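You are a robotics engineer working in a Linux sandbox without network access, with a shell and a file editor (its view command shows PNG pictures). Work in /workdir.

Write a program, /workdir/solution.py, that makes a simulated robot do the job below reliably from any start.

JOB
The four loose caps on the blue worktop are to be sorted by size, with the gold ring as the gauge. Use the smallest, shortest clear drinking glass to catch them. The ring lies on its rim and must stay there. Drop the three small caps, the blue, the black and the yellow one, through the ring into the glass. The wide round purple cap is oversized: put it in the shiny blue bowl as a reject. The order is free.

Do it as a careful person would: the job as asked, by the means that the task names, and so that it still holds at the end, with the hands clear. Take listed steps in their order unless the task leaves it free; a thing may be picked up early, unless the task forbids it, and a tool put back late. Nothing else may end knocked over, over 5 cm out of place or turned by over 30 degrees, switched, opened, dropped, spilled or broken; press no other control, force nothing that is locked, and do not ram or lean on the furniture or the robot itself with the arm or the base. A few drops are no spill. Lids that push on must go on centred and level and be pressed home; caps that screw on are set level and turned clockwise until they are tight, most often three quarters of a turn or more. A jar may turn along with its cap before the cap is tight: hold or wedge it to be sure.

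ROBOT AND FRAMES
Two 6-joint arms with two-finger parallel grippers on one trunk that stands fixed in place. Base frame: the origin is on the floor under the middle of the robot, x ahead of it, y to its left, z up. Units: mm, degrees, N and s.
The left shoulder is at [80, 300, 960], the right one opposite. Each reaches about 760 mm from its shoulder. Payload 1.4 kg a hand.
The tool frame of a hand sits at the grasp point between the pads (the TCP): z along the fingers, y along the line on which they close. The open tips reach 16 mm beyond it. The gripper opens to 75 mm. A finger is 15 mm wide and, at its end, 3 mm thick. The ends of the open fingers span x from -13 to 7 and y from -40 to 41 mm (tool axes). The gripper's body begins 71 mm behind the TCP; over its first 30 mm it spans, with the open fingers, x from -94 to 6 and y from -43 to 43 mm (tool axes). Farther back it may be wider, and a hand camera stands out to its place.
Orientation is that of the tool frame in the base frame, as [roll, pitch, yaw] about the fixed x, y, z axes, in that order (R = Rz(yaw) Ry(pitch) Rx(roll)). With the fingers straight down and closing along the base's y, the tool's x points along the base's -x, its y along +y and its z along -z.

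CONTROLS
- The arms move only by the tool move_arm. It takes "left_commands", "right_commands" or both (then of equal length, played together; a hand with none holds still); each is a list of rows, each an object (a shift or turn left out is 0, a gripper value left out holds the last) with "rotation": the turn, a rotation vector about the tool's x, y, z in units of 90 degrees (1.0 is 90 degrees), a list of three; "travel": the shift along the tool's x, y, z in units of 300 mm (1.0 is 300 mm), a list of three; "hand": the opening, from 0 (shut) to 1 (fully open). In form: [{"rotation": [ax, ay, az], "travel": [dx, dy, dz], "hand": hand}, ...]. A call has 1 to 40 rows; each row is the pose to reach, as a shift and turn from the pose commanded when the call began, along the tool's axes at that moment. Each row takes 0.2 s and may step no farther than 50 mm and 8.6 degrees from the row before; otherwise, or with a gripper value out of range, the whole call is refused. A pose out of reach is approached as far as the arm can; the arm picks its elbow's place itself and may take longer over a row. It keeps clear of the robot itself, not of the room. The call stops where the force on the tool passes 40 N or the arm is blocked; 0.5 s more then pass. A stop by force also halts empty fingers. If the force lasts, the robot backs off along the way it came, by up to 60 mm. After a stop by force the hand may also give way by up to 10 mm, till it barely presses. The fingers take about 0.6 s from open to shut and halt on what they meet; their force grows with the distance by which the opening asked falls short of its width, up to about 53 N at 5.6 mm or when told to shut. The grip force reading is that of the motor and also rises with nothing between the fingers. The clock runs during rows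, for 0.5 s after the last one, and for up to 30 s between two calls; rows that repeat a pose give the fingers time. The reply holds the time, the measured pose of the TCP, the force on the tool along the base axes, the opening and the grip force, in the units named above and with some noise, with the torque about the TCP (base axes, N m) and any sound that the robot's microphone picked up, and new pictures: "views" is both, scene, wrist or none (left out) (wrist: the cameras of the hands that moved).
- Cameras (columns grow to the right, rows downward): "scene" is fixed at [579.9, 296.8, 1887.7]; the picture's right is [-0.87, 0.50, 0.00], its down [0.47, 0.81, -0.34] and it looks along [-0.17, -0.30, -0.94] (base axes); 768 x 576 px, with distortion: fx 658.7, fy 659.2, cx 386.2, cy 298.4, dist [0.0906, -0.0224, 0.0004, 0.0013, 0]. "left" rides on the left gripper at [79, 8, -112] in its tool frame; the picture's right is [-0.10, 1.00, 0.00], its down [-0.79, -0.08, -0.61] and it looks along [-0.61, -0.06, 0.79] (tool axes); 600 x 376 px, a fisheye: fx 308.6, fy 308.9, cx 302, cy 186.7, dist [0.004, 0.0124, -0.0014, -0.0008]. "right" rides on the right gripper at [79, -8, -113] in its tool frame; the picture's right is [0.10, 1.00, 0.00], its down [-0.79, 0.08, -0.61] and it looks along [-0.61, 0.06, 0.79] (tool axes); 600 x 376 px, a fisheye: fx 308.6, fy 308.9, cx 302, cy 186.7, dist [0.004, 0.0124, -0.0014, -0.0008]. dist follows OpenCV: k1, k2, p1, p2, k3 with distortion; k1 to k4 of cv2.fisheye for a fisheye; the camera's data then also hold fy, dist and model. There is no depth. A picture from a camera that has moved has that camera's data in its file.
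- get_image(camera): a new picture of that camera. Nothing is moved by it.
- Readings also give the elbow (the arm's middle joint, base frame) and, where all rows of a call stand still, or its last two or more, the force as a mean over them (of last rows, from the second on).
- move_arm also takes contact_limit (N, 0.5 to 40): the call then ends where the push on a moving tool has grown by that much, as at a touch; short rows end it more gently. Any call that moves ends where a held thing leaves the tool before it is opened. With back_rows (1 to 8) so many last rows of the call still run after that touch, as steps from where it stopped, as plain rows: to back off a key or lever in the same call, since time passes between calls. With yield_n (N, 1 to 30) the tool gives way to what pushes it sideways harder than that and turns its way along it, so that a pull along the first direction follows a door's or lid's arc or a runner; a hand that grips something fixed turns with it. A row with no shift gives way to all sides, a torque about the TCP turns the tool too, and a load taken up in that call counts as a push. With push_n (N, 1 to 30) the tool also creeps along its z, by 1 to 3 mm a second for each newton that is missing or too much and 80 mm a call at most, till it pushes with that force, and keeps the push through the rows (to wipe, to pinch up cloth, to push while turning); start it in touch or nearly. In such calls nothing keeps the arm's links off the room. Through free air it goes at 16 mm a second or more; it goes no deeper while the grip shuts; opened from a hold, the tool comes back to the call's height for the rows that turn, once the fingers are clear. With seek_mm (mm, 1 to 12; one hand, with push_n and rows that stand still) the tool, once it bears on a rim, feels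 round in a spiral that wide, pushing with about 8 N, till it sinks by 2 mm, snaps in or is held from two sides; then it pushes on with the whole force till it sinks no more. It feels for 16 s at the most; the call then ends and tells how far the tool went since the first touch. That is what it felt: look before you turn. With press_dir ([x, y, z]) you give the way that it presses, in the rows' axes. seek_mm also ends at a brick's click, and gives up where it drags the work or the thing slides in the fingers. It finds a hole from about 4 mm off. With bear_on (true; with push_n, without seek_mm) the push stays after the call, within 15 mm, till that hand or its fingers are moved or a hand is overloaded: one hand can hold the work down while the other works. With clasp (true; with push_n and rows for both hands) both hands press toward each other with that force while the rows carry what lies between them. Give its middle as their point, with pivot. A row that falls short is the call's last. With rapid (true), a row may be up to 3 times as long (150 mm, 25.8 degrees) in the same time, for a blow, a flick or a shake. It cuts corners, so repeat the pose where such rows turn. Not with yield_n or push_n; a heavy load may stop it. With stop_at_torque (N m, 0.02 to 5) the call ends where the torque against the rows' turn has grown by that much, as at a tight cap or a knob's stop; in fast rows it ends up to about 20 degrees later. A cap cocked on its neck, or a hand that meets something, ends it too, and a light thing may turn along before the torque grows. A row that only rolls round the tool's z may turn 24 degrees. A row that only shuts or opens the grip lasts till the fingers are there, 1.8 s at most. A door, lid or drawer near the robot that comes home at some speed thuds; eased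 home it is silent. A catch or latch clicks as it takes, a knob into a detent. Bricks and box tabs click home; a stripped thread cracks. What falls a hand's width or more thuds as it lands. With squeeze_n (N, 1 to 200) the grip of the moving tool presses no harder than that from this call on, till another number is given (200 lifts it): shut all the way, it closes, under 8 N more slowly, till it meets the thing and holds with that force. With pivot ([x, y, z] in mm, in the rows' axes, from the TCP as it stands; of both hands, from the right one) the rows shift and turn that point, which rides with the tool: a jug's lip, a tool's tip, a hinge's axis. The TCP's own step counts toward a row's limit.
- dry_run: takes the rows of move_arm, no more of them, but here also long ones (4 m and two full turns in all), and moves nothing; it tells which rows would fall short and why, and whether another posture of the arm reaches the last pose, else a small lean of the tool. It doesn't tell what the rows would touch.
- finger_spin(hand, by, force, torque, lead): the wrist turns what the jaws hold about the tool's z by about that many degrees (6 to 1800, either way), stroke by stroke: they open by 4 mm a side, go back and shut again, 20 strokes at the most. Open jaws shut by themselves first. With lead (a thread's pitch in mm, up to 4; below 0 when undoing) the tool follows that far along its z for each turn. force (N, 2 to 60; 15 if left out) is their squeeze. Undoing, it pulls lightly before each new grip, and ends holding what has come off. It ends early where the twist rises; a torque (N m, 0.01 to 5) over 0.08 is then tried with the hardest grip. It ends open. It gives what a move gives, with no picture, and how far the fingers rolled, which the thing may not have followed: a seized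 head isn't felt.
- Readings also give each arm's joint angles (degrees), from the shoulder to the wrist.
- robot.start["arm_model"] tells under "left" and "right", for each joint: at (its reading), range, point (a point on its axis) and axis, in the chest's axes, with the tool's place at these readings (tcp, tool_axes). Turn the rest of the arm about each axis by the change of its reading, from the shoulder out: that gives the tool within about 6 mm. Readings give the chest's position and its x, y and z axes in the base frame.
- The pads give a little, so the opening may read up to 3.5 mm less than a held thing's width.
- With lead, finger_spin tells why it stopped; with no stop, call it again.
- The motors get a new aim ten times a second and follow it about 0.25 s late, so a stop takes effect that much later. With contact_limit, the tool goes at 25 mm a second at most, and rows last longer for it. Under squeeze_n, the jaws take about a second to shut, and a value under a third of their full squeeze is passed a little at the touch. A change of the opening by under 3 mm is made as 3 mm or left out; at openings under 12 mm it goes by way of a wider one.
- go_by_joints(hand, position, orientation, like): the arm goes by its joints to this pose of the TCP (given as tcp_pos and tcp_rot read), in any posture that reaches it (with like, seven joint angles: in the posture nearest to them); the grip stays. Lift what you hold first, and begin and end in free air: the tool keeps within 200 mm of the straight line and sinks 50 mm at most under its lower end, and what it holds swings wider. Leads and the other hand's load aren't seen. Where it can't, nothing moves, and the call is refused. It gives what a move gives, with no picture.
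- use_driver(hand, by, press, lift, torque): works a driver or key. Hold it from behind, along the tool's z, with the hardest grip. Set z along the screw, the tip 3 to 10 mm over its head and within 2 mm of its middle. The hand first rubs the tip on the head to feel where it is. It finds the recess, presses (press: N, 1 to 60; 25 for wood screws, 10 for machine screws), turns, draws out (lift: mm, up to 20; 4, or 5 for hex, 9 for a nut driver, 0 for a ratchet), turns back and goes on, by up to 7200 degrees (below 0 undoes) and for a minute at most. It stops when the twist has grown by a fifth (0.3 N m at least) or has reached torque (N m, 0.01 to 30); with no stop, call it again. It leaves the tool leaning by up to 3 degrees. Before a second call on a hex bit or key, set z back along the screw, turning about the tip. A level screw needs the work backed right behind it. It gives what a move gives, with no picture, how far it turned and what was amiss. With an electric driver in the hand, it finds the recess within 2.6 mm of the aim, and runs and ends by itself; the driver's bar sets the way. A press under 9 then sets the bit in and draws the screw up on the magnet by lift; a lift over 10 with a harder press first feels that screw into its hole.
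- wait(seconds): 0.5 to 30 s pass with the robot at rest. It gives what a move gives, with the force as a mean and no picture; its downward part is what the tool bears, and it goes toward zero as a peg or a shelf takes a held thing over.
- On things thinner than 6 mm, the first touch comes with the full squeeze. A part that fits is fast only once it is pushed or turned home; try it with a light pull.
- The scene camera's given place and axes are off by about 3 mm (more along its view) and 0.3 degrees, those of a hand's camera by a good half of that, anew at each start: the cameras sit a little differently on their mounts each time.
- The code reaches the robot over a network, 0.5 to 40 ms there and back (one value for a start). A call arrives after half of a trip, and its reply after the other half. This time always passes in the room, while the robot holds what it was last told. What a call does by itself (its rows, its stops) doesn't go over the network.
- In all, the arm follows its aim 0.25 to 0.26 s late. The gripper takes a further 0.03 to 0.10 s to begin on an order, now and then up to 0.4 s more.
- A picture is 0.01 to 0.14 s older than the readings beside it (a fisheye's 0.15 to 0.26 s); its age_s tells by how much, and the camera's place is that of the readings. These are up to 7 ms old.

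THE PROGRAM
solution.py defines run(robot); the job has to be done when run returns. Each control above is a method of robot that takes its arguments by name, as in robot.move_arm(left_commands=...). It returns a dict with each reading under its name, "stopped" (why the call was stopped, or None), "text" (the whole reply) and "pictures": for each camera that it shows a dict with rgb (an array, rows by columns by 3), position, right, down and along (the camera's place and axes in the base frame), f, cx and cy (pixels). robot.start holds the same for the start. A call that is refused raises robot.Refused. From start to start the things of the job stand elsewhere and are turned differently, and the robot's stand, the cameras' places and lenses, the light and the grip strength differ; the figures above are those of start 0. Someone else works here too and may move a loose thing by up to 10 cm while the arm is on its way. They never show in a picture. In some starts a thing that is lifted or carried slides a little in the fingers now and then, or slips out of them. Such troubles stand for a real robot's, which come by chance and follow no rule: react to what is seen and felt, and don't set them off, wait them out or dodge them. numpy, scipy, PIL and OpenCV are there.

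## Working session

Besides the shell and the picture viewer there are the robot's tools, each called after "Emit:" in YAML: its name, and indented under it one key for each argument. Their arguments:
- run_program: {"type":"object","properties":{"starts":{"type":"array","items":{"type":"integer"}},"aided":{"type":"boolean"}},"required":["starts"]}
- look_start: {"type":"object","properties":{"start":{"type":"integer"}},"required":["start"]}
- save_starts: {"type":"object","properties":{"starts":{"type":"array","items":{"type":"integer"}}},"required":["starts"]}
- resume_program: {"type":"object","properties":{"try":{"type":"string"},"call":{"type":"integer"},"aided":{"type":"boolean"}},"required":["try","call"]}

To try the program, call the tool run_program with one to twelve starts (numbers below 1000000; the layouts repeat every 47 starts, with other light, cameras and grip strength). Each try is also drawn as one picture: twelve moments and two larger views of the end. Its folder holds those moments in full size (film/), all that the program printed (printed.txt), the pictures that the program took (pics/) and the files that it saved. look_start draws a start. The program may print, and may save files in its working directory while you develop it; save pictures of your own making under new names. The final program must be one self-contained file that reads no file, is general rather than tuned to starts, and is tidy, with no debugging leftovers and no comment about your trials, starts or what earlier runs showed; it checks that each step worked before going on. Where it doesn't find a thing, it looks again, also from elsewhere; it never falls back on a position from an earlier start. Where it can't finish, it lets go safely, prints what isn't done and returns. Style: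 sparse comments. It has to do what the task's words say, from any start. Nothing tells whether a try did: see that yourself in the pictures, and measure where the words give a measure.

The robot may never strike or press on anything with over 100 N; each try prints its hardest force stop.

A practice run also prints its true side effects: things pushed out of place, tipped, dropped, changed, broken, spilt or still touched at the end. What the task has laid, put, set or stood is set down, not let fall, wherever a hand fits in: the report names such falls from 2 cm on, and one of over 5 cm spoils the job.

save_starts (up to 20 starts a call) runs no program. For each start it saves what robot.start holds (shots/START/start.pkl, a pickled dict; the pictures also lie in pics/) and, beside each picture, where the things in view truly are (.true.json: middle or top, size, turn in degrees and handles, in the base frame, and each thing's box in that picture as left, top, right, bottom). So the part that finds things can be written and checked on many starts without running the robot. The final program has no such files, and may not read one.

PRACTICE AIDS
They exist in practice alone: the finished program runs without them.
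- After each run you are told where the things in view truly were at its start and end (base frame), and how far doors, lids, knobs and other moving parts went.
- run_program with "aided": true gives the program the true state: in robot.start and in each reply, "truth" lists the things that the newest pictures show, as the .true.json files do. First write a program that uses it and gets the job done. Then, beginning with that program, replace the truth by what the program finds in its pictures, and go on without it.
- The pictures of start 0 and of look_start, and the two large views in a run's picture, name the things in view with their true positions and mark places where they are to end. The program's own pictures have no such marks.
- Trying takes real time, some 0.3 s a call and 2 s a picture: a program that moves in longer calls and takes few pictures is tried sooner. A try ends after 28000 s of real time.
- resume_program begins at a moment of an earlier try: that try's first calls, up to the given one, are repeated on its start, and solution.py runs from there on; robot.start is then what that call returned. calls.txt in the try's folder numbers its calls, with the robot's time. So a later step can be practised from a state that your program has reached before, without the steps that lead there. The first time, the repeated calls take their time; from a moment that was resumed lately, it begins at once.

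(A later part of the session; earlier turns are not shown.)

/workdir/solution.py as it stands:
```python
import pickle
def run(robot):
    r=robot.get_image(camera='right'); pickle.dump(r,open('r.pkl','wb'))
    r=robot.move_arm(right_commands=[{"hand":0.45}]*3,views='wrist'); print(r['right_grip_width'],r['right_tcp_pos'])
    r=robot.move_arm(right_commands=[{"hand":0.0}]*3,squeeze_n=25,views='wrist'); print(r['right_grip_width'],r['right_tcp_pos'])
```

```bash
cd /workdir && cat build.sh && cat src/a_vision.py
```

```text
#!/bin/bash
cd /workdir
cat src/a_vision.py src/b_plan.py src/c_job.py > solution.py
[ "$1" = final ] || cat src/z_debug.py >> solution.py
python3 -c "import solution"
"""Drop the three small caps through the gold ring into the glass; put the purple cap in the bowl.

The scene camera finds the things. A hand finds its own true pose by matching the worktop's speckle
in its camera with the scene picture, and checks each target itself before it grips or lets go.
Units are mm and degrees.
"""
import copy
from dataclasses import dataclass, field
from functools import lru_cache
from itertools import product

import cv2
import numpy as np
from scipy.ndimage import map_coordinates, maximum_filter
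from scipy.optimize import least_squares
from scipy.spatial.transform import Rotation

UP = np.array([0.0, 0.0, 1.0])
WORKTOP = 914.0
RING_TOP = WORKTOP + 106
AREA = (400.0, -520.0, 440, 1020)  # mapped part of the room: first x, first y, length, width

# Radius, half height, and height of the middle when upright.
SIZES = {
    "ring": (35.5, 8, RING_TOP - 8),
    "bowl": (69.5, 28, WORKTOP + 28),
    "yellow": (19, 9, WORKTOP + 9),
    "black": (13.5, 9, WORKTOP + 9),
    "blue": (15.5, 9, WORKTOP + 9),
    "purple": (28.4, 20, WORKTOP + 20),
}
GOAL = {"yellow": "ring", "blue": "ring", "black": "ring", "purple": "bowl"}
FLAT = np.eye(3)[:2]


def unit(v):
    return v / np.maximum(np.linalg.norm(v, axis=-1, keepdims=True), 1e-9)


def ramp(x, zero, one):
    return np.clip((x - zero) / (one - zero), 0, 1)


def turn(vector):
    return Rotation.from_rotvec(vector, degrees=True).as_matrix()


def level(angle):
    return np.array([np.cos(np.radians(angle)), np.sin(np.radians(angle)), 0.0])


def sample(image, pixels):
    return map_coordinates(image, [pixels[..., 1], pixels[..., 0]], order=1, cval=np.nan)


def circle(centre, axis, radius):
    a = unit(np.cross(axis, UP if abs(axis[2]) < 0.7 else level(0)))
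    angles = np.linspace(0, 2 * np.pi, 48, endpoint=False)[:, None]
    return centre + radius * (np.cos(angles) * a + np.sin(angles) * np.cross(axis, a))


@dataclass
class Thing:
    name: str
    centre: np.ndarray
    axis: np.ndarray = field(default_factory=UP.copy)
    score: float = 0.0

    @property
    def radius(self):
        return SIZES[self.name][0]

    @property
    def half_height(self):
        return SIZES[self.name][1]

    @property
    def lying(self):
        return abs(self.axis[2]) < 0.7

    def points(self):
        r, h = self.radius, self.half_height
        profile = {"ring": [(r, -h), (r, h)], "bowl": [(30, -h), (48.5, -14), (59, 3), (r, h)]}
        return np.vstack([circle(self.centre + height * self.axis, self.axis, radius)
                          for radius, height in profile.get(self.name, [(r, -h), (r, h - 2), (r - 2, h)])])

    def apart(self, other):
        return float(np.linalg.norm((self.centre - other.centre)[:2]))


class View:
    """A picture with its camera."""

    def __init__(self, picture):
        self.position = np.array(picture["position"], float)
        u, _, vt = np.linalg.svd(np.column_stack([picture[k] for k in ("right", "down", "along")]))
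        self.axes = u @ vt
        self.focal = np.array([picture["f"], picture.get("fy", picture["f"])])
        self.middle = np.array([picture["cx"], picture["cy"]])
        self.dist = np.array(picture.get("dist", np.zeros(5)), float)
        self.fisheye = picture.get("model") == "fisheye"
        self.log = np.log(cv2.GaussianBlur(picture["rgb"].astype(np.float32), (0, 0), 0.6) + 8)
        self.white = np.zeros(3)
        self.located = not self.fisheye

    def project(self, points):
        q = (points - self.position) @ self.axes
        k = self.dist
        if self.fisheye:
            r = np.maximum(np.hypot(q[..., 0], q[..., 1]), 1e-9)
            t = np.arctan2(r, q[..., 2])
            scale = t * np.polyval([*k[3::-1], 1], t * t) / r
            return q[..., :2] * scale[..., None] * self.focal + self.middle
        x, y = q[..., 0] / q[..., 2], q[..., 1] / q[..., 2]
        r2 = x * x + y * y
        scale = np.polyval([k[4], k[1], k[0], 1], r2)
        bent = [x * scale + 2 * k[2] * x * y + k[3] * (r2 + 2 * x * x),
                y * scale + 2 * k[3] * x * y + k[2] * (r2 + 2 * y * y)]
        return np.stack(bent, -1) * self.focal + self.middle

    def scale(self, point):
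        """Pixels per mm at this point."""
        return self.focal[0] / np.linalg.norm(point - self.position)

    def moved(self, rotation, shift, pivot):
        view = copy.copy(self)
        view.axes = rotation @ self.axes
        view.position = pivot + shift + rotation @ (self.position - pivot)
        return view

    def without(self, thing):
        """This view with a thing blanked out."""
        view = copy.copy(self)
        hull = cv2.convexHull(self.project(thing.points()).astype(np.int32))
        hidden = cv2.fillConvexPoly(np.zeros(self.log.shape[:2], np.uint8), hull, 1)
        view.log = np.where(cv2.dilate(hidden, np.ones((7, 7)))[..., None], np.nan, self.log)
        return view

    def from_above(self, image, height, step=1):
        """The image laid on a level plane over AREA, and where that plane is well seen."""
        x, y = np.mgrid[0:AREA[2]:step, 0:AREA[3]:step]
        points = np.dstack([x + AREA[0], y + AREA[1], np.full(x.shape, height)])
        u, v = self.project(points).astype(np.float32).transpose(2, 0, 1)
        seen = (u > 2) & (v > 2) & (u < image.shape[1] - 3) & (v < image.shape[0] - 3)
        seen &= unit(self.position - points)[..., 2] > 0.22
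        return cv2.remap(image.astype(np.float32), u, v, cv2.INTER_CUBIC), seen

    def speckle(self):
        flat, seen = self.from_above(self.log.mean(2), WORKTOP)
        fine = cv2.GaussianBlur(flat, (0, 0), 0.8) - cv2.GaussianBlur(flat, (0, 0), 3)
        return fine * seen / (np.sqrt(cv2.GaussianBlur(fine * fine, (0, 0), 5)) + 0.004), seen

    def balance(self, worktop_points):
        pixels = self.project(worktop_points)
        self.white = np.array([np.nanmedian(sample(self.log[..., c], pixels)) for c in range(3)])

    def likeness(self, name):
        """From 0 to 1, how much each pixel has this thing's colour, relative to the worktop's."""
        r, g, b = (self.log - self.white).transpose(2, 0, 1)
        light, warm, green = (r + g + b) / 3, r - b, g - (r + b) / 2
        if name == "yellow":
            return ramp(warm, 0.5, 1.2) * ramp(green, 0.12, 0.32) * ramp(r - g, -0.05, 0.08)
        if name == "black":
            return (ramp(2 * np.minimum(warm, 0.25) - light, 0.05, 0.85)
                    * ramp(warm, 0.55, 0.4) * ramp(abs(green), 0.2, 0.1))
        if name in ("blue", "bowl"):
            return ramp(warm, -0.08, -0.5) * ramp(abs(green), 0.35, 0.2)
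        if name == "purple":
            return ramp(green, -0.08, -0.36) * ramp(warm, 0.45, 0.2)
        if name == "ring":
            return ramp(warm, 0.2, 0.55) * ramp(green, 0.01, 0.1) * ramp(green, 0.36, 0.24) * ramp(r - g, 0, 0.08)
        return ((abs(warm) < 0.25) & (abs(green) < 0.1) & (abs(light) < 0.6)).astype(np.float32)


def match_speckle(view, reference, reach, half=13):
    """Worktop points that are matched beyond doubt, each with the pixel of the view at which it shows."""
    flat, seen = view.speckle()
    reference, pairs = np.pad(reference, reach), []
    for i, j in product(*(range(half, n - half, 10) for n in AREA[2:])):
        patch = np.s_[i - half:i + half + 1, j - half:j + half + 1]
        if not seen[patch].all():
            continue
        around = reference[i - half:i + half + 2 * reach + 1, j - half:j + half + 2 * reach + 1]
        score = cv2.matchTemplate(around, flat[patch], cv2.TM_CCOEFF_NORMED)
        a, b = np.unravel_index(score.argmax(), score.shape)
        best = score[a, b]
        if best < 0.48 or min(a, b) == 0 or max(a, b) == 2 * reach:
            continue
        da, db = ((p - q) / (2 * (p + q - 2 * best) - 1e-9) for p, _, q in (score[a - 1:a + 2, b], score[a, b - 1:b + 2]))
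        score[max(a - 3, 0):a + 4, max(b - 3, 0):b + 4] = -1
        if best - score.max() > 0.14:
            pairs.append([[i + a + da - reach, j + b + db - reach, 0], [i, j, 0]])
    pairs = np.reshape(pairs, (-1, 2, 3)) + [AREA[0], AREA[1], WORKTOP]
    return pairs[:, 0], view.project(pairs[:, 1])


def locate(view, reference, pivot, sag=0):
    """Turn about the pivot and shift that bring the view to its true place, with the points that agree."""
    x = np.array([0.0, 0, 0, 0, 0, -sag])
    for reach in (45, 20, 9, 9):
        points, pixels = match_speckle(view.moved(turn(x[:3]), x[3:], pivot), reference, reach)
        if len(points) < 12:
            return None

        def misfit(x):
            return (view.moved(turn(x[:3]), x[3:], pivot).project(points) - pixels).ravel()

        for loss, scale in (("soft_l1", 1), ("cauchy", 2), ("cauchy", 0.6)):
            x = least_squares(lambda x: np.r_[misfit(x), 0.1 * x], x, loss=loss, f_scale=scale).x
    agree = np.linalg.norm(misfit(x).reshape(-1, 2), axis=1) < 0.7
    if agree.sum() < 45 or agree.mean() < 0.7:
        return None
    return turn(x[:3]), x[3:], points[agree]


def outline(view, thing, count=64):
    """Evenly spread pixels on a thing's outline, their outward normals and the points they show."""
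    points = thing.points()
    pixels = view.project(points)
    hull = cv2.convexHull(pixels.astype(np.float32), returnPoints=False).ravel()
    hull = np.r_[hull, hull[0]]
    edges = np.diff(pixels[hull], axis=0)
    along = np.r_[0, np.cumsum(np.linalg.norm(edges, axis=1))]
    at = (np.arange(count) + 0.5) * along[-1] / count
    points = np.column_stack([np.interp(at, along, column) for column in points[hull].T])
    pixels = view.project(points)
    normals = unit(edges[np.searchsorted(along, at) - 1] @ [[0, -1], [1, 0]])
    normals *= np.sign(np.sum(normals * (pixels - pixels.mean(0)), axis=1))[:, None]
    return pixels, normals, points


def fit(view, like, guess, reach, ways=FLAT, stiffness=0.01):
    """Move a thing along these directions, by about `reach` at most, till its outline lies on the colour's edge."""
    thing, moved, scale = copy.deepcopy(guess), np.zeros(len(ways)), view.scale(guess.centre)
    for span in np.maximum(scale * reach * np.array([1, 1, 0.6, 0.3, 0, 0]), 1.5 + scale):
        pixels, normals, points = outline(view, thing)
        offsets = np.arange(-span, span + 0.1, 0.25)
        across = pixels[:, None] + offsets[:, None] * normals[:, None]
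        step = sample(like, across - 1.2 * normals[:, None]) - sample(like, across + 1.2 * normals[:, None])
        shown = ~np.isnan(step).any(1)
        step = np.nan_to_num(step) * shown[:, None]
        edge = offsets[np.argmax(step * (1 - 0.3 * (offsets / span) ** 2), axis=1)]
        strength = ramp(step.max(1), 0.05, 0.3)
        slope = np.column_stack([np.sum((view.project(points + way) - pixels) * normals, axis=1) for way in ways])
        shift = np.zeros(len(ways))
        for _ in range(6):
            weight = strength / (1 + ((edge - slope @ shift) / (0.3 * span)) ** 2)
            shift = np.linalg.solve(slope.T @ (slope * weight[:, None]) + stiffness * np.eye(len(ways)),
                                    slope.T @ (weight * edge) - stiffness * moved)
        moved += shift
        thing.centre = guess.centre + moved @ ways
    on_edge = strength * ramp(abs(edge - slope @ shift), 1.6 + 0.6 * scale, 0.8 + 0.3 * scale)
    thing.score = float(on_edge.sum() / max(shown.sum(), 0.6 * len(shown)))
    if thing.name in GOAL:
        inner = sample(like, pixels.mean(0) + np.multiply.outer([0.3, 0.55, 0.8], pixels - pixels.mean(0)))
        thing.score *= float(ramp(np.nansum(inner) / max(np.isfinite(inner).sum(), 1), 0.1, 0.45))
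    return thing


def fit_any_way_up(view, like, guess, reach):
    """Like fit, but a cap may also lie on its side."""
    radius, _, middle = SIZES[guess.name]
    best = fit(view, like, Thing(guess.name, np.r_[guess.centre[:2], middle]), reach)
    if guess.name in GOAL and best.score < 0.85:
        ray = view.position - guess.centre
        centre = guess.centre + ray * (WORKTOP + radius - guess.centre[2]) / ray[2]
        lying = max((fit(view, like, Thing(guess.name, centre, level(a)), reach) for a in range(0, 180, 15)),
                    key=lambda thing: thing.score)
        if lying.score > max(best.score + 0.1, 0.65):
            return lying
    return best


def blobs(view, like, name, region):
    """The most likely places of a thing, by a round filter on the view from above."""
    radius, half_height, middle = SIZES[name]
    flat, seen = view.from_above(np.nan_to_num(like), middle + half_height * (name == "bowl"), 2)
    half = int(radius / 2) + 8
    r = 2 * np.hypot(*np.mgrid[-half:half + 1, -half:half + 1])
    inside = (r < radius) & (r > (radius - 8 if name == "ring" else -1))
    outside = (abs(r - radius) < 14) & ~inside
    response = cv2.filter2D(flat * seen, -1, inside / inside.sum() - outside / outside.sum()) * seen * region
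    peaks = np.argwhere((response == maximum_filter(response, 9)) & (response > 0.1))
    peaks = sorted(peaks, key=lambda p: -response[tuple(p)])[:6]
    return [Thing(name, np.array([AREA[0] + 2 * i, AREA[1] + 2 * j, middle])) for i, j in peaks]


def colour_inside(view, name, goal):
    """How much of a cap's colour shows in the glass or the bowl, as a share of the cap's own area."""
    radius, top = (22, WORKTOP + 65) if goal.name == "ring" else (50, WORKTOP + 50)
    ends = [np.r_[goal.centre[:2], height] for height in (WORKTOP + 7, top)]
    pixels = view.project(np.vstack([circle(end, UP, radius) for end in ends]))
    coloured = (view.likeness(name) > (0.3 if name == "blue" else 0.6)).astype(np.uint8)
    coloured = cv2.morphologyEx(coloured, cv2.MORPH_OPEN, np.ones((5, 5)))
    inside = cv2.fillConvexPoly(np.zeros_like(coloured), cv2.convexHull(pixels.astype(np.int32)), 1)
    return np.sum(coloured & inside) / (np.pi * (SIZES[name][0] * view.scale(ends[0])) ** 2)


def worktop_region(view):
    """Mask of the worktop over AREA, in steps of 2 mm."""
    flat, seen = view.from_above(view.likeness("worktop"), WORKTOP, 2)
    mask = cv2.morphologyEx(((flat > 0.5) & seen).astype(np.uint8), cv2.MORPH_OPEN, np.ones((11, 11)))
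    contours, _ = cv2.findContours(mask, cv2.RETR_EXTERNAL, cv2.CHAIN_APPROX_SIMPLE)
    large = [c for c in contours if cv2.contourArea(c) > 0.3 * max(map(cv2.contourArea, contours))]
    return cv2.fillConvexPoly(np.zeros_like(mask), cv2.convexHull(np.vstack(large)), 1)
```

```bash
cd /workdir && cat src/b_plan.py
```

```text
SIDE = {"left": 1, "right": -1}
CARRY = RING_TOP + 55  # height of the TCP between places
LENS = np.array([79.0, 0.0, -112.0])
SQUEEZE = 25


@dataclass
class Pose:
    position: np.ndarray
    rotation: np.ndarray

    def shifted(self, by):
        return Pose(self.position + by, self.rotation)

    def carry(self, points):
        return self.position + points @ self.rotation.T

    def toward(self, other, share):
        swing = Rotation.from_matrix(other.rotation @ self.rotation.T).as_rotvec(degrees=True)
        return Pose(self.position + share * (other.position - self.position), turn(share * swing) @ self.rotation)

    def gap(self, other):
        """Distance and angle to another pose."""
        swing = Rotation.from_matrix(other.rotation @ self.rotation.T)
        return np.linalg.norm(other.position - self.position), np.degrees(swing.magnitude())


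def attitude(heading, tilt, bank=0):
    """Fingers tilted from straight down toward the heading, and banked about it."""
    return turn([0, 0, heading]) @ turn([bank, 0, 0]) @ turn([0, -tilt, 0]) @ np.diag([-1.0, 1, -1])


@lru_cache
def hand_points(opening):
    """Points on the fingers, the gripper's body and its camera, in the tool frame."""
    points = []
    for z in np.r_[16:-72:-8, -78, -86]:
        back = np.interp(-z, [-16, 0, 45, 60, 71], [-9, -19, -55, -73, -94])
        thick = np.interp(-z, [-16, 20, 71], [3, 9, 24])
        for x, y, side in product(np.linspace(back, 7, 5), (0, thick), (-1, 1)):
            points.append([x, side * (opening / 2 + y), z])
    points += product(np.linspace(-94, 6, 7), np.linspace(-43, 43, 5), (-71, -86, -101))
    points += [[-44, 0, z] + 31 * level(a) for z, a in product((-120, -145, -170), range(0, 360, 45))]
    points += [[x, y, -120] for x, y in product(range(0, 80, 12), (-10, 10))]
    cube = np.array(list(product((-12, 0, 12), (-21, 0, 21), (-12, 0, 12)))) @ turn([0, -37.6, 0]).T
    return np.vstack([points, cube + [86, 0, -121]])


def bowl_floor(radius):
    return WORKTOP + 6 + 50 * (np.maximum(radius - 25, 0) / 42) ** 2


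def clearance(points, things):
    """Smallest distance from the points to any of the things."""
    least = np.inf
    for thing in things:
        out = np.linalg.norm(points[:, :2] - thing.centre[:2], axis=1)
        radius, top = thing.radius, thing.centre[2] + (thing.radius if thing.lying else thing.half_height)
        if thing.name == "bowl":
            r = np.linspace(0, 69, 15)
            wall = np.hypot(out[:, None] - r, points[:, 2:] - np.minimum(bowl_floor(r), top)).min(1) - 2
            distance = np.where((out < radius) & (points[:, 2] < bowl_floor(out)), -wall, wall)
        else:
            side, over = out - radius - 1.5 - 4 * thing.lying, points[:, 2] - top
            distance = np.where((side > 0) & (over > 0), np.hypot(side, over), np.maximum(side, over))
        least = min(least, distance.min())
    return least


class Trouble(Exception):
    """A step did not work."""


class Arm:
    """One arm, commanded in true poses: what its readings are off by is taken out."""

    def __init__(self, robot, name):
        self.robot, self.name = robot, name
        self.base = np.array([60.0, 300.0 * SIDE[name], 960.0])
        self.reply = robot.start
        self.offset, self.twist = np.zeros(3), np.eye(3)
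        self.white = None  # the worktop's colour in this hand's camera, known once it has located itself
        self.held = None  # the cap in the fingers, in the tool frame
        self.grasp = None  # how it was taken
        self.parked = False
        self.command = self.reading

    @property
    def reading(self):
        rotation = Rotation.from_euler("xyz", self.reply[f"{self.name}_tcp_rot"], degrees=True)
        return Pose(np.array(self.reply[f"{self.name}_tcp_pos"], float), rotation.as_matrix())

    @property
    def pose(self):
        reading = self.reading
        return Pose(reading.position + self.offset, reading.rotation @ self.twist)

    @property
    def opening(self):
        return self.reply[f"{self.name}_grip_width"]

    def as_read(self, pose):
        return Pose(pose.position - self.offset, pose.rotation @ self.twist.T)

    def bearing(self, point):
        return np.degrees(np.arctan2(*(point - self.base)[1::-1]))

    def distance(self, thing):
        return np.linalg.norm((thing.centre - self.base)[:2])

    def slack(self, pose):
        """How far a pose lies within the arm's reach and joint ranges; below 0 it is out of them."""
        pose = self.as_read(pose)
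        wrist = pose.carry(np.array([-44.0, 0, -167]))
        tool = turn([0, 0, -self.bearing(wrist)]) @ pose.rotation
        pitch = np.arctan2(tool[0, 2], -tool[2, 2])
        out = np.linalg.norm((wrist - self.base)[:2]) - 20 - 74 * np.sin(pitch)
        up = wrist[2] - self.base[2] + 74 * np.cos(pitch)
        span, upper, fore = np.hypot(out, up), 264.0, 252.3
        slope = np.arctan2(up, out) - np.arccos(min((span ** 2 + fore ** 2 - upper ** 2) / (2 * span * fore), 1))
        bend, sway, roll = np.degrees([slope - pitch, np.arcsin(tool[1, 2]), np.arctan2(tool[1, 0], tool[1, 1])])
        return min(upper + fore - span, 2 * (88 - abs(bend + 75.8)), 80 - abs(sway), 105 - abs(roll))

    def tilted(self, position, heading, least, slack=8):
        """The pose at this position with the smallest tilt that the arm reaches."""
        poses = (Pose(position, attitude(heading, tilt)) for tilt in np.arange(least, 92, 2))
        return next((pose for pose in poses if self.slack(pose) > slack), None)

    def viewpoint(self, point, swing=0):
        """A pose above everything from which the hand's camera sees this point past the fingers."""
        heading, liked = self.bearing(point) + swing, 14 if self.held else 22
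        height = CARRY if self.held else CARRY + 20

        def cost(option):
            back, tilt, pose = option
            ray = unit(point - pose.carry(LENS)) @ pose.rotation
            off = abs(np.degrees(np.arctan2(-ray[0], ray[2])) - liked - 1)
            return off + 0.04 * back + 0.1 * abs(tilt - 36) + 10 * max(6 - self.slack(pose), 0)

        return min(((back, tilt, Pose(np.r_[point[:2], height] - back * level(heading), attitude(heading, tilt)))
                    for back, tilt in product(range(0, 260, 15), range(18, 54, 2))), key=cost)[2]

    def play(self, aims, step=30, hand=None, rest=2, **options):
        """Command these poses, as read, one after the other in one call."""
        start, path, self.parked = self.command, [self.command], False
        for aim in aims:
            distance, angle = path[-1].gap(aim)
            count = max(1, int(np.ceil(max(distance / step, angle / 5))))
            path += [path[-1].toward(aim, (i + 1) / count) for i in range(count)]
        path = path[1:] + [path[-1]] * rest
        for first in range(0, len(path), 40):
            rows = [{"travel": (start.rotation.T @ (pose.position - start.position) / 300).tolist(),
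                     "rotation": (Rotation.from_matrix(start.rotation.T @ pose.rotation).as_rotvec(True) / 90).tolist(),
                     **({} if hand is None else {"hand": float(np.clip(hand / 75, 0, 1))})}
                    for pose in path[first:first + 40]]
            self.reply = self.robot.move_arm(**{f"{self.name}_commands": rows}, **options)
            start = self.command = path[first:first + 40][-1]
            if self.reply["stopped"] or "out of reach" in self.reply["text"] or start.gap(self.reading)[0] > 25:
                self.command = self.reading
            self.check_hold()
            if self.reply["stopped"]:
                raise Trouble(self.reply["stopped"])

    def check_hold(self):
        if self.held and self.reply["stopped"]:
            self.reply = {**self.robot.wait(seconds=1.5), "stopped": self.reply["stopped"]}
        if self.held and self.opening < 2 * min(self.held.radius, self.held.half_height) - 6:
            self.held = None
            raise Trouble("it slipped out of the fingers")

    def go(self, *poses, **options):
        self.play([self.as_read(pose) for pose in poses], **options)

    def settle(self, pose, within=1.5, heights=(-2.5, 1.5)):
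        """Creep to a nearby pose, making up for what the joints' friction leaves. Gives what it is off by."""
        aim = self.as_read(pose)
        for leeway in np.linspace(1, 2.2, 7):
            now = self.reading
            off = now.position - aim.position
            height_good = leeway * heights[0] < off[2] < leeway * heights[1]
            if height_good and np.hypot(*off[:2]) < leeway * within:
                break
            off[2] *= 0 if height_good else 0.85
            lead = np.clip(self.command.position - off - aim.position, -20, 20)
            rotation = aim.rotation @ now.rotation.T @ self.command.rotation
            self.play([Pose(aim.position + lead, rotation)], step=max(3, np.linalg.norm(off) / 4), rest=1)
        return self.reading.position - aim.position

    def close(self):
        self.play([self.command], hand=0, rest=3, squeeze_n=SQUEEZE)

    def let_go(self):
        self.held = None
        self.play([self.command], hand=self.opening + 13, rest=3)

    def rise(self):
        """Up and a little back, to the height for carrying."""
        pose = self.pose
        if pose.position[2] < CARRY - 15:
            heading = self.bearing(pose.position)
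            top = np.r_[pose.position[:2], CARRY] - 40 * level(heading)
            tilt = np.degrees(np.arccos(-pose.rotation[2, 2]))
            self.go(pose.shifted(40 * UP - 12 * level(heading)),
                    self.tilted(top, heading, tilt, 0) or Pose(top, pose.rotation), step=20)

    def put_back(self):
        self.rise()
        self.go(self.grasp.above, self.grasp.hover)
        self.settle(self.grasp.at.shifted(3 * UP), within=3)
        self.let_go()

    def withdraw(self):
        """Out of the scene camera's way. The last move, by the joints, clears any drift of the commanded pose."""
        park = Pose(np.array([300.0, 330.0 * SIDE[self.name], CARRY + 20]), attitude(0, 35))
        self.rise()
        self.go(park, step=40, rest=0)
        aim = self.as_read(park)
        self.reply = self.robot.go_by_joints(
            hand=self.name, position=aim.position.tolist(), like=list(self.reply[f"{self.name}_joint angles"]),
            orientation=Rotation.from_matrix(aim.rotation).as_euler("xyz", degrees=True).tolist())
        self.parked = not self.reply["stopped"]
        self.command = aim if self.parked else self.reading


@dataclass
class Grasp:
    at: Pose
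    hover: Pose
    above: Pose
    opening: float
    width: float
    tilt: float


def fingertip_pose(contact, rotation):
    """The pose that brings the fingers' lowest corner to this point."""
    return Pose(contact - rotation @ [7, 0, 16], rotation)


def plan_grasp(arm, cap, obstacles, liked_tilt):
    """The reachable grasp, with its way in and out, that keeps best clear of the other things."""
    bearing = arm.bearing(cap.centre)
    ways = [(swing, 2 * cap.radius) for swing in range(-64, 65, 8)]
    if cap.lying:
        along = np.degrees(np.arctan2(cap.axis[1], cap.axis[0])) - bearing
        ways = [((along + side + 90) % 180 - 90, width)
                for side, width in ((0, 2 * cap.radius), (90, 2 * cap.half_height))]
    options = sorted((0.08 * abs(swing) + 0.003 * swing ** 2 + 0.25 * abs(tilt - liked_tilt) + 0.4 * abs(bank)
                      + 0.5 * (21 - spare), bearing + swing, width, min(width + spare, 75), tilt, bank)
                     for (swing, width), spare, tilt, bank
                     in product(ways, (21, 13), range(20, 57, 3), (0, -7, 7, -14, 14)))
    low = cap.centre[2] - 6 if cap.lying else cap.centre[2] + cap.half_height - 22
    best, least_cost = None, np.inf
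    for cost, heading, width, opening, tilt, bank in options:
        if cost > least_cost:
            break
        ahead, height = level(heading), max(WORKTOP + 4 + opening / 2 * np.sin(np.radians(abs(bank))), low)
        at = fingertip_pose(np.r_[cap.centre[:2], height] - 2 * ahead, attitude(heading, tilt, bank))
        hovers = (at.shifted(55 * UP - back * ahead) for back in (20, 35, 50))
        hover = next((pose for pose in hovers if arm.slack(pose) > 4), None)
        above = hover and arm.tilted(np.r_[hover.position[:2], CARRY], heading, tilt)
        if above is None or arm.slack(at) < 2:
            continue
        hand = hand_points(opening)
        camera_room = at.carry(hand[hand[:, 2] < -100])[:, 2].min() - WORKTOP
        path = [a.toward(b, share) for a, b in ((at, hover), (hover, above)) for share in (0, 0.25, 0.5, 0.75)]
        room = clearance(np.vstack([pose.carry(hand) for pose in path]), obstacles)
        cost += max(20 - room, 0) ** 2 / 8 + 1.5 * max(14 - camera_room, 0) + max(8 - arm.slack(at), 0)
        if room > 1 and camera_room > 4 and cost < least_cost:
            best, least_cost = Grasp(at, hover, above, opening, width, tilt), cost
    return best


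def held_at(pose, held):
    """Where a held cap, given in the tool frame, is when the hand is at this pose."""
    return Thing(held.name, pose.carry(held.centre), pose.rotation @ held.axis)


def plan_drop(arm, ring, liked_tilt):
    """Poses that bring the held cap over the middle of the ring: high over it, to aim from, and to let go."""
    heading, held = arm.bearing(ring.centre), arm.held
    hand = hand_points(2 * held.radius + 13)
    best, least_cost = None, np.inf
    for tilt in np.arange(liked_tilt, 90, 2):
        pose = Pose(ring.centre - attitude(heading, tilt) @ held.centre, attitude(heading, tilt))
        lowest = min(held_at(pose, held).points()[:, 2].min(), pose.carry(hand[hand[:, 2] > 0])[:, 2].min())
        touching = pose.shifted((RING_TOP - lowest) * UP)
        # A stretched arm holds its height poorly, so it gets more room.
        at = touching.shifted(np.interp(arm.slack(touching), [25, 75], [20, 10]) * UP)
        cost = max(20 - arm.slack(at), 0) + 0.3 * (tilt - liked_tilt) + 2 * max(tilt - 56, 0)
        if arm.slack(at) > 2 and cost < least_cost:
            above = touching.shifted(46 * UP - 25 * level(heading))
            best, least_cost = (above, at.toward(above, 0.5), at), cost
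    return best


def plan_set_down(arm, bowl, obstacles, liked_tilt):
    """Poses that bring the held cap onto the bowl's floor: high over it, just over the rim, and to let go."""
    bearing, held = arm.bearing(bowl.centre), arm.held
    hand = hand_points(2 * held.radius + 13)
    best, least_cost = None, np.inf
    for short, swing, tilt in product((0, 7, 14, 21, 28), (0, -12, 12, -24, 24), np.arange(liked_tilt, 80, 3)):
        cost = 0.3 * short + 0.1 * abs(swing) + 0.2 * (tilt - liked_tilt)
        if cost > least_cost:
            continue
        rotation, ahead = attitude(bearing + swing, tilt), level(bearing + swing)
        pose = Pose(bowl.centre - short * level(bearing) - rotation @ held.centre, rotation)
        cap = held_at(pose, held).points()
        pose = pose.shifted(np.max(bowl_floor(np.linalg.norm((cap - bowl.centre)[:, :2], axis=1)) - cap[:, 2]) * UP)
        for lift in range(1, 26, 4):
            at = pose.shifted(lift * UP)
            if arm.slack(at) < 2:
                break
            if (clearance(at.carry(hand), [bowl]) < 4
                    or at.carry(hand[hand[:, 2] < -100])[:, 2].min() < WORKTOP + 8):
                continue
            over = arm.tilted(at.position + 50 * UP - 8 * ahead, bearing + swing, tilt, 2)
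            above = arm.tilted(np.r_[at.position[:2], CARRY] - 40 * ahead, bearing + swing, tilt, 4)
            if over and above:
                path = [a.toward(b, share) for a, b in ((at, over), (over, above)) for share in (0, 0.33, 0.66)]
                points = np.vstack([p.carry(hand) for p in path])
                room = clearance(points, obstacles)
                fall = held_at(at, held).centre[2] - bowl_floor(held.radius) - held.half_height
                cost += max(fall, 2 * fall - 8) + 1.5 * max(15 - room, 0) + 0.6 * max(22 - arm.slack(over), 0)
                if room > 3 and clearance(points, [bowl]) > 2 and cost < least_cost:
                    best, least_cost = (above, over, at), cost
            break
    return best
```

```bash
cd /workdir && cat src/c_job.py; cat src/z_debug.py; ls runs | tail -30
```

```text
LIKELY = {"ring": 0.5, "bowl": 0.42, "yellow": 0.5, "black": 0.65, "blue": 0.72, "purple": 0.62}
SEARCH = [("right", 600, -130), ("left", 600, 130), ("right", 620, -300), ("left", 620, 300),
          ("right", 540, 20), ("left", 540, -20)]
GOALS = ("ring", "bowl")
TRIES = 6


class Job:
    def __init__(self, robot):
        self.robot = robot
        self.arms = {name: Arm(robot, name) for name in SIDE}
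        self.things = {}  # where each thing was last seen
        self.mistaken = []  # finds that a closer look did not bear out
        self.done = set()
        self.reference = self.region = None

    def scene(self):
        view = View(self.robot.get_image(camera="scene")["pictures"]["scene"])
        x, y = np.mgrid[520:760:8, -320:320:8]
        view.balance(np.dstack([x, y, np.full(x.shape, WORKTOP)]))
        if self.reference is None:
            self.reference, self.region = view.speckle()[0], worktop_region(view)
        return view

    def look(self, arm):
        """A picture from the hand, which also brings what is known of its true pose up to date."""
        view = View(self.robot.get_image(camera=arm.name)["pictures"][arm.name])
        reading, pose = arm.reading, arm.pose
        view = view.moved(pose.rotation @ reading.rotation.T, arm.offset, reading.position)
        found = next(filter(None, (locate(view, self.reference, pose.position, sag) for sag in (0, 16, -16))), None)
        if found:
            rotation, shift, points = found
            view = view.moved(rotation, shift, pose.position)
            view.balance(points)
            arm.offset, arm.twist = arm.offset + shift, reading.rotation.T @ rotation @ pose.rotation
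            arm.white, view.located = view.white, True
        elif arm.white is not None:
            view.white = arm.white
        return view

    def look_past(self, arm):
        """Like look, with the held cap blanked out."""
        view = self.look(arm)
        return view.without(held_at(arm.pose, arm.held)) if arm.held else view

    def detect(self, view, name):
        """The best find of a thing in a picture, or None."""
        like, known = view.likeness(name), self.things.get(name)
        guesses = blobs(view, like, name, self.region) + ([known] if known else [])
        finds = [fit_any_way_up(view, like, guess, 7) for guess in guesses]
        near = known or self.things.get(GOAL.get(name))

        def merit(find):
            doubts = sum(wrong.name == name and wrong.apart(find) < 10 for wrong in self.mistaken)
            return find.score - 0.3 * doubts * (not view.fisheye) - ((find.apart(near) / 650) ** 2 if near else 0)

        others = [thing for thing in self.things.values() if thing.name != name and thing.name not in GOAL]
        finds = [find for find in finds if find.score > LIKELY[name] and merit(find) > LIKELY[name] - 0.15
                 and all(find.apart(other) > other.radius for other in others)]
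        return max(finds, key=merit, default=None)

    def notice(self, view, names):
        """Note those of these things that show for the first time, or clearly elsewhere; tell if any do."""
        changed = False
        for name in names if view.located else ():
            find, known = self.detect(view, name), self.things.get(name)
            if find and (not known or find.apart(known) > 8 and find.score > min(LIKELY[name] + 0.25, 0.88)):
                self.things[name], changed = find, True
        return changed

    def survey(self, wanted):
        """Find the things from above; for wanted ones that don't show there, look from the hands."""
        held = [arm.held.name for arm in self.arms.values() if arm.held]
        self.notice(self.scene(), [name for name in SIZES if name not in (*self.done, *held)])
        for side, x, y in SEARCH:
            arm, missing = self.arms[side], [name for name in wanted if name not in self.things]
            if missing and (arm.held or not held):
                arm.go(arm.viewpoint(np.array([x, y, WORKTOP])), step=40)
                self.notice(self.look_past(arm), missing)
                if not arm.held:
                    arm.withdraw()

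    def confirm(self, arm, name):
        """Look at a thing from the hand and tell where it is now."""
        known = self.things[name]
        for swing in (0, 14, -14):
            arm.go(arm.viewpoint(known.centre, swing), step=40)
            view = self.look_past(arm)
            self.notice(view, [other for other in GOALS if other != name])
            if view.located and (find := self.detect(view, name)):
                self.things[name] = find
                if find.apart(known) < 25:
                    return find
                known = find
        self.mistaken.append(self.things.pop(name))
        raise Trouble(f"the {name} is not where it was seen")

    def obstacles(self, name):
        return [thing for thing in self.things.values() if thing.name != name]

    def grasp_for(self, arm, cap):
        # A far goal is only reached with the fingers leaning well forward, so the cap is taken that way.
        tilt = np.interp(arm.distance(self.things[GOAL[cap.name]]), [640, 700], [44, 53])
        return plan_grasp(arm, cap, self.obstacles(cap.name), tilt)

    def choose_arm(self, name):
        ends = [self.things[end] for end in (name, GOAL[name]) if end in self.things]
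        arms = sorted(self.arms.values(), key=lambda arm: sum(map(arm.distance, ends)))
        return next((arm for arm in arms if name in self.things and self.grasp_for(arm, ends[0])), arms[0])

    def pick(self, arm, name):
        cap = self.confirm(arm, name)
        grasp = self.grasp_for(arm, cap)
        if grasp is None:
            raise Trouble("there is no room to grip it")
        arm.go(grasp.above, grasp.hover, hand=grasp.opening)
        view = self.look(arm)
        seen = fit(view, view.likeness(name), cap, 6)
        if self.notice(view, GOALS) or seen.score < 0.55 or seen.apart(cap) > 7:
            raise Trouble("things are not where they were seen")
        grasp.at = grasp.at.shifted(seen.centre - cap.centre)
        arm.settle(grasp.at.toward(grasp.hover, 0.2), 3, (-4, 3))
        off, pose = arm.settle(grasp.at), arm.pose
        if np.linalg.norm(off) < 7:
            arm.close()
        if abs(arm.opening - grasp.width) > 5:
            arm.play([arm.command], hand=grasp.opening, rest=3)
            arm.go(grasp.hover, grasp.above)
            raise Trouble("the grip missed it")
        arm.held = Thing(name, (seen.centre - pose.position) @ pose.rotation * [1, 0, 1], cap.axis @ pose.rotation)
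        arm.grasp = grasp
        del self.things[name]
        arm.go(grasp.hover, step=20, rest=0)
        arm.go(grasp.above)

    def correction(self, arm, goal):
        """By how much to shift the planned poses, from a look at the goal and at how the cap now sits."""
        view, pose = self.look(arm), arm.pose
        expected = held_at(pose, arm.held)
        like = view.without(expected).likeness(goal.name)
        sags, stiffness = ([0], 30) if view.located else ([0, 10, -10, 20, -20], 2)
        seen = max((fit(view, like, Thing(goal.name, goal.centre + sag * UP), 8, np.eye(3), stiffness) for sag in sags),
                   key=lambda thing: thing.score)
        if seen.score < 0.35 or seen.apart(goal) > 10:
            raise Trouble(f"the {goal.name} is not where it was seen")
        cap = fit(view, view.likeness(expected.name), expected, 6, pose.rotation.T[[0, 2]], 2)
        slide = np.minimum(cap.centre - expected.centre, [np.inf, np.inf, 0]) * (cap.score > 0.35)
        return seen.centre - goal.centre - slide

    def line_up(self, arm, ring, at, shift):
        """Bring the held cap to this pose over the ring, till a picture shows it to be there."""
        for within in (2.5, 3, 4, 5, 6):
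            arm.settle(at.shifted(shift), heights=(-4, 6))
            shift = self.correction(arm, ring)
            off = arm.pose.position - at.position - shift
            if np.hypot(*off[:2]) < within and -2 * within < off[2] < 4 * within:
                return
        raise Trouble("the hand did not get over the ring")

    def release(self, arm):
        """Let the held cap go over the middle of the ring, or on the floor of the bowl."""
        goal = self.confirm(arm, GOAL[arm.held.name])
        poses = (plan_drop(arm, goal, arm.grasp.tilt) if goal.name == "ring"
                 else plan_set_down(arm, goal, self.obstacles(goal.name), arm.grasp.tilt))
        if poses is None:
            raise Trouble(f"the {goal.name} is out of reach")
        above, near, at = poses
        arm.go(above, near, step=15)
        shift = self.correction(arm, goal)
        if goal.name == "ring":
            self.line_up(arm, goal, at, shift)
        else:
            arm.settle(at.toward(near, 0.25).shifted(shift), 3, (-8, 5))
            if np.linalg.norm(arm.settle(at.shifted(shift), 3, (-4, 2.5))) > 14:
                raise Trouble("the hand did not get into the bowl")
        arm.let_go()
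        arm.go(near.shifted(shift + 5 * UP), above, step=15)

    def deliver(self, arm):
        """Release the held cap at its goal; where that fails, look for the goal anew."""
        name = arm.held.name
        for tries_left in (3, 2, 1, 0):
            try:
                return self.release(arm)
            except Trouble as trouble:
                if not arm.held or not tries_left:
                    raise
                print(f"Trouble with the {name} cap: {trouble}")
            arm.rise()
            arm.go(arm.grasp.above)
            self.survey([GOAL[name]])
            if GOAL[name] not in self.things:
                raise Trouble(f"the {GOAL[name]} is not to be seen")

    def check_arrival(self, arm, name):
        goal = self.things[GOAL[name]]
        for swing in (0, 25, -25):
            arm.go(arm.viewpoint(np.r_[goal.centre[:2], WORKTOP + 45], swing))
            if colour_inside(self.look(arm), name, goal) > 0.28:
                return self.done.add(name)
        raise Trouble("it does not show in its place")

    def sort(self, name):
        """One try at bringing a cap to its place."""
        self.survey([name, GOAL[name]])
        if GOAL[name] not in self.things:
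            raise Trouble(f"the {GOAL[name]} is not to be seen")
        arm = self.choose_arm(name)
        if name in self.things:
            self.pick(arm, name)
            self.deliver(arm)
        self.check_arrival(arm, name)

    def clear_hands(self):
        for arm in self.arms.values():
            for _ in range(3):
                try:
                    if arm.held:
                        arm.put_back()
                    if not arm.parked:
                        arm.withdraw()
                except (Trouble, self.robot.Refused) as trouble:
                    print(f"Trouble with the {arm.name} arm: {trouble}")

    def work(self):
        """Sort the caps, and tell what is not done."""
        self.clear_hands()
        for name in [*GOAL] * TRIES:
            if name not in self.done:
                try:
                    self.sort(name)
                except (Trouble, self.robot.Refused) as trouble:
                    print(f"Trouble with the {name} cap: {trouble}")
                self.clear_hands()
        left = [f"the {name} cap is not in its place" for name in GOAL if name not in self.done]
        if not self.detect(self.scene(), "ring"):
            left.append("the ring does not show on the glass")
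        return left


def run(robot):
    left = Job(robot).work()
    print("Not done: " + "; ".join(left) if left else "All four caps are sorted.")


import sys, pickle as _pk, builtins as _bi
np.set_printoptions(precision=1, suppress=True, linewidth=200)
_LOG = []; _TXT = []; _PICS = []; _CALLS = [0]; _MOVES = []; _VIEWS = {}; _DEPTH = [0]; _LAST = {}
def print(*a):
    _TXT.append(' '.join(map(str, a)))
def _t(t): return t and f"{t.name} {t.centre} s={t.score:.2f}{' LYING '+str(t.axis) if t.lying else ''}"
_fit, _run, _init = fit, run, View.__init__
def _vinit(self, picture):
    _init(self, picture); self.index = len(_PICS); _PICS.append(picture)
View.__init__ = _vinit
def _rec(view, guess, out, kind):
    _LOG.append(dict(pic=view.index, name=guess.name, guess=guess.centre, axis=out.axis, out=out.centre, score=out.score, kind=kind))
def fit(view, like, guess, *a):
    out = _fit(view, like, guess, *a)
    if not _DEPTH[0]:
        _rec(view, guess, out, 'fit'); print('  fit', out.name, out.centre - guess.centre, f's={out.score:.2f}')
    return out
def _wrap(owner, name, after):
    f = owner[name] if isinstance(owner, dict) else getattr(owner, name)
    def g(*a, **k):
        _DEPTH[0] += name in ('detect',)
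        try: out = f(*a, **k)
        finally: _DEPTH[0] -= name in ('detect',)
        after(out, *a); return out
    if isinstance(owner, dict): owner[name] = g
    else: setattr(owner, name, g)
def _tilt(p): return round(np.degrees(np.arccos(-p.rotation[2, 2])))
def _view(v): _VIEWS[v.index] = dict(position=v.position, axes=v.axes, white=v.white, located=v.located, call=_CALLS[0], truth=_LAST.get('truth'))
def _looked(v, job, arm):
    _view(v); print(f'pic {v.index} call {_CALLS[0]} {arm.name} {"" if v.located else "NOT LOCATED"} n={_LAST.pop("n", 0)} off', arm.offset, 'at', arm.pose.position.round(), 'tilt', _tilt(arm.pose), 'w', arm.opening)
def _detected(t, job, view, name):
    if t: _rec(view, t, t, 'detect')
    k = job.things.get(name)
    if view.fisheye and sys._getframe(2).f_code.co_name == 'notice' and k:
        if t and k.apart(t) > 3: print('  aside', _t(t), t.centre - k.centre)
    elif view.fisheye or not t or not k or k.apart(t) > 3: print('  detect', _t(t) or name + ' NONE', t.centre - k.centre if t and k else '')
_wrap(Job, 'look', _looked)
_wrap(Job, 'scene', lambda v, job: (_view(v), print(f'pic {v.index} call {_CALLS[0]} scene')))
_wrap(Job, 'detect', _detected)
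_wrap(globals(), 'locate', lambda out, *a: out and _LAST.update(n=len(out[2])))
_wrap(globals(), 'colour_inside', lambda out, v, name, goal: (_rec(v, goal, Thing(name, goal.centre, score=out), 'inside'), print('  inside', name, round(out, 2))))
_wrap(globals(), 'plan_grasp', lambda g, arm, cap, obs, *a: print('  grasp', cap.name, g and (g.tilt, round(arm.slack(g.at)), round(clearance(g.at.carry(hand_points(g.opening)), obs)))))
for _n in ('plan_drop', 'plan_set_down'):
    _wrap(globals(), _n, lambda p, arm, goal, *a: print('  plan', p and (_tilt(p[-1]), round(arm.slack(p[-1])), held_at(p[-1], arm.held).centre - goal.centre)))
_wrap(Arm, 'settle', lambda left, arm, pose, *a: print('  settled', arm.pose.position - pose.position, 'call', _CALLS[0]))
_wrap(Arm, 'close', lambda out, arm: print('  closed', arm.opening, arm.reply[arm.name + '_grip_force']))
_wrap(Arm, 'play', lambda out, arm, *a: _MOVES.append((arm.name, arm.command.position, arm.command.rotation, arm.reading.position, arm.reading.rotation, arm.reply[arm.name + '_joint angles'], arm.reply[arm.name + '_contact_force'], _CALLS[0])))
_SZ = {32: 'blue', 28: 'black', 39: 'yellow', 58: 'purple'}; _TRUE = {}
class _Spy:
    def __init__(s, r): s._r = r; s.start = r.start
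    def __getattr__(s, k):
        f = getattr(s._r, k)
        if k == 'Refused': return f
        def g(**kw):
            r = f(**kw); _CALLS[0] += 1
            extra = [l for l in r['text'].split('\n') if l and not l.startswith(('left_', 'right_', 'chest', 'clock', 'taken', 'left joints', 'right joints'))]
            if extra: print('   <', _CALLS[0], k, extra, '>')
            if 'truth' in r and k == 'get_image':
                for t in r['truth']:
                    n = {'jar ring': 'ring', 'cereal bowl': 'bowl', 'drinking glass': 'glass', 'tall tumbler': 'tumbler'}.get(t['name'])
                    if t['name'] == 'lid': n = _SZ[min(_SZ, key=lambda d: abs(d - max(t['size'])))]
                    if n and (n not in _TRUE or np.linalg.norm(np.subtract(_TRUE[n], t['centre'])) > 1.9):
                        _TRUE[n] = t['centre']; print('      TRUE', n, t['centre'], t.get('tilt'))
                _LAST['truth'] = dict(_TRUE)
            return r
        return g
def run(robot):
    try:
        _run(_Spy(robot))
    except Exception:
        import traceback; print(traceback.format_exc()); _bi.print('CRASH')
    finally:
        open('log.txt', 'w').write('\n'.join(_TXT) + '\n')
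        _pk.dump(dict(pics=_PICS, fits=_LOG, views=_VIEWS, moves=_MOVES), open('log.pkl', 'wb'))
        _bi.print('\n'.join(t[:130] for t in _TXT if t.startswith(('Not done', 'All', 'Trouble'))))
013_start13
013_start14
013_start15
013_start16
013_start17
013_start19
013_start20
013_start22
014_start141
014_start164
014_start165
014_start166
014_start167
014_start168
014_start169
014_start170
014_start172
014_start173
015_start164
016_start164
017_start9
018_start763066
018_start790053
018_start805051
018_start811069
018_start814078
018_start820049
018_start826067
018_start835047
019_start820049
```

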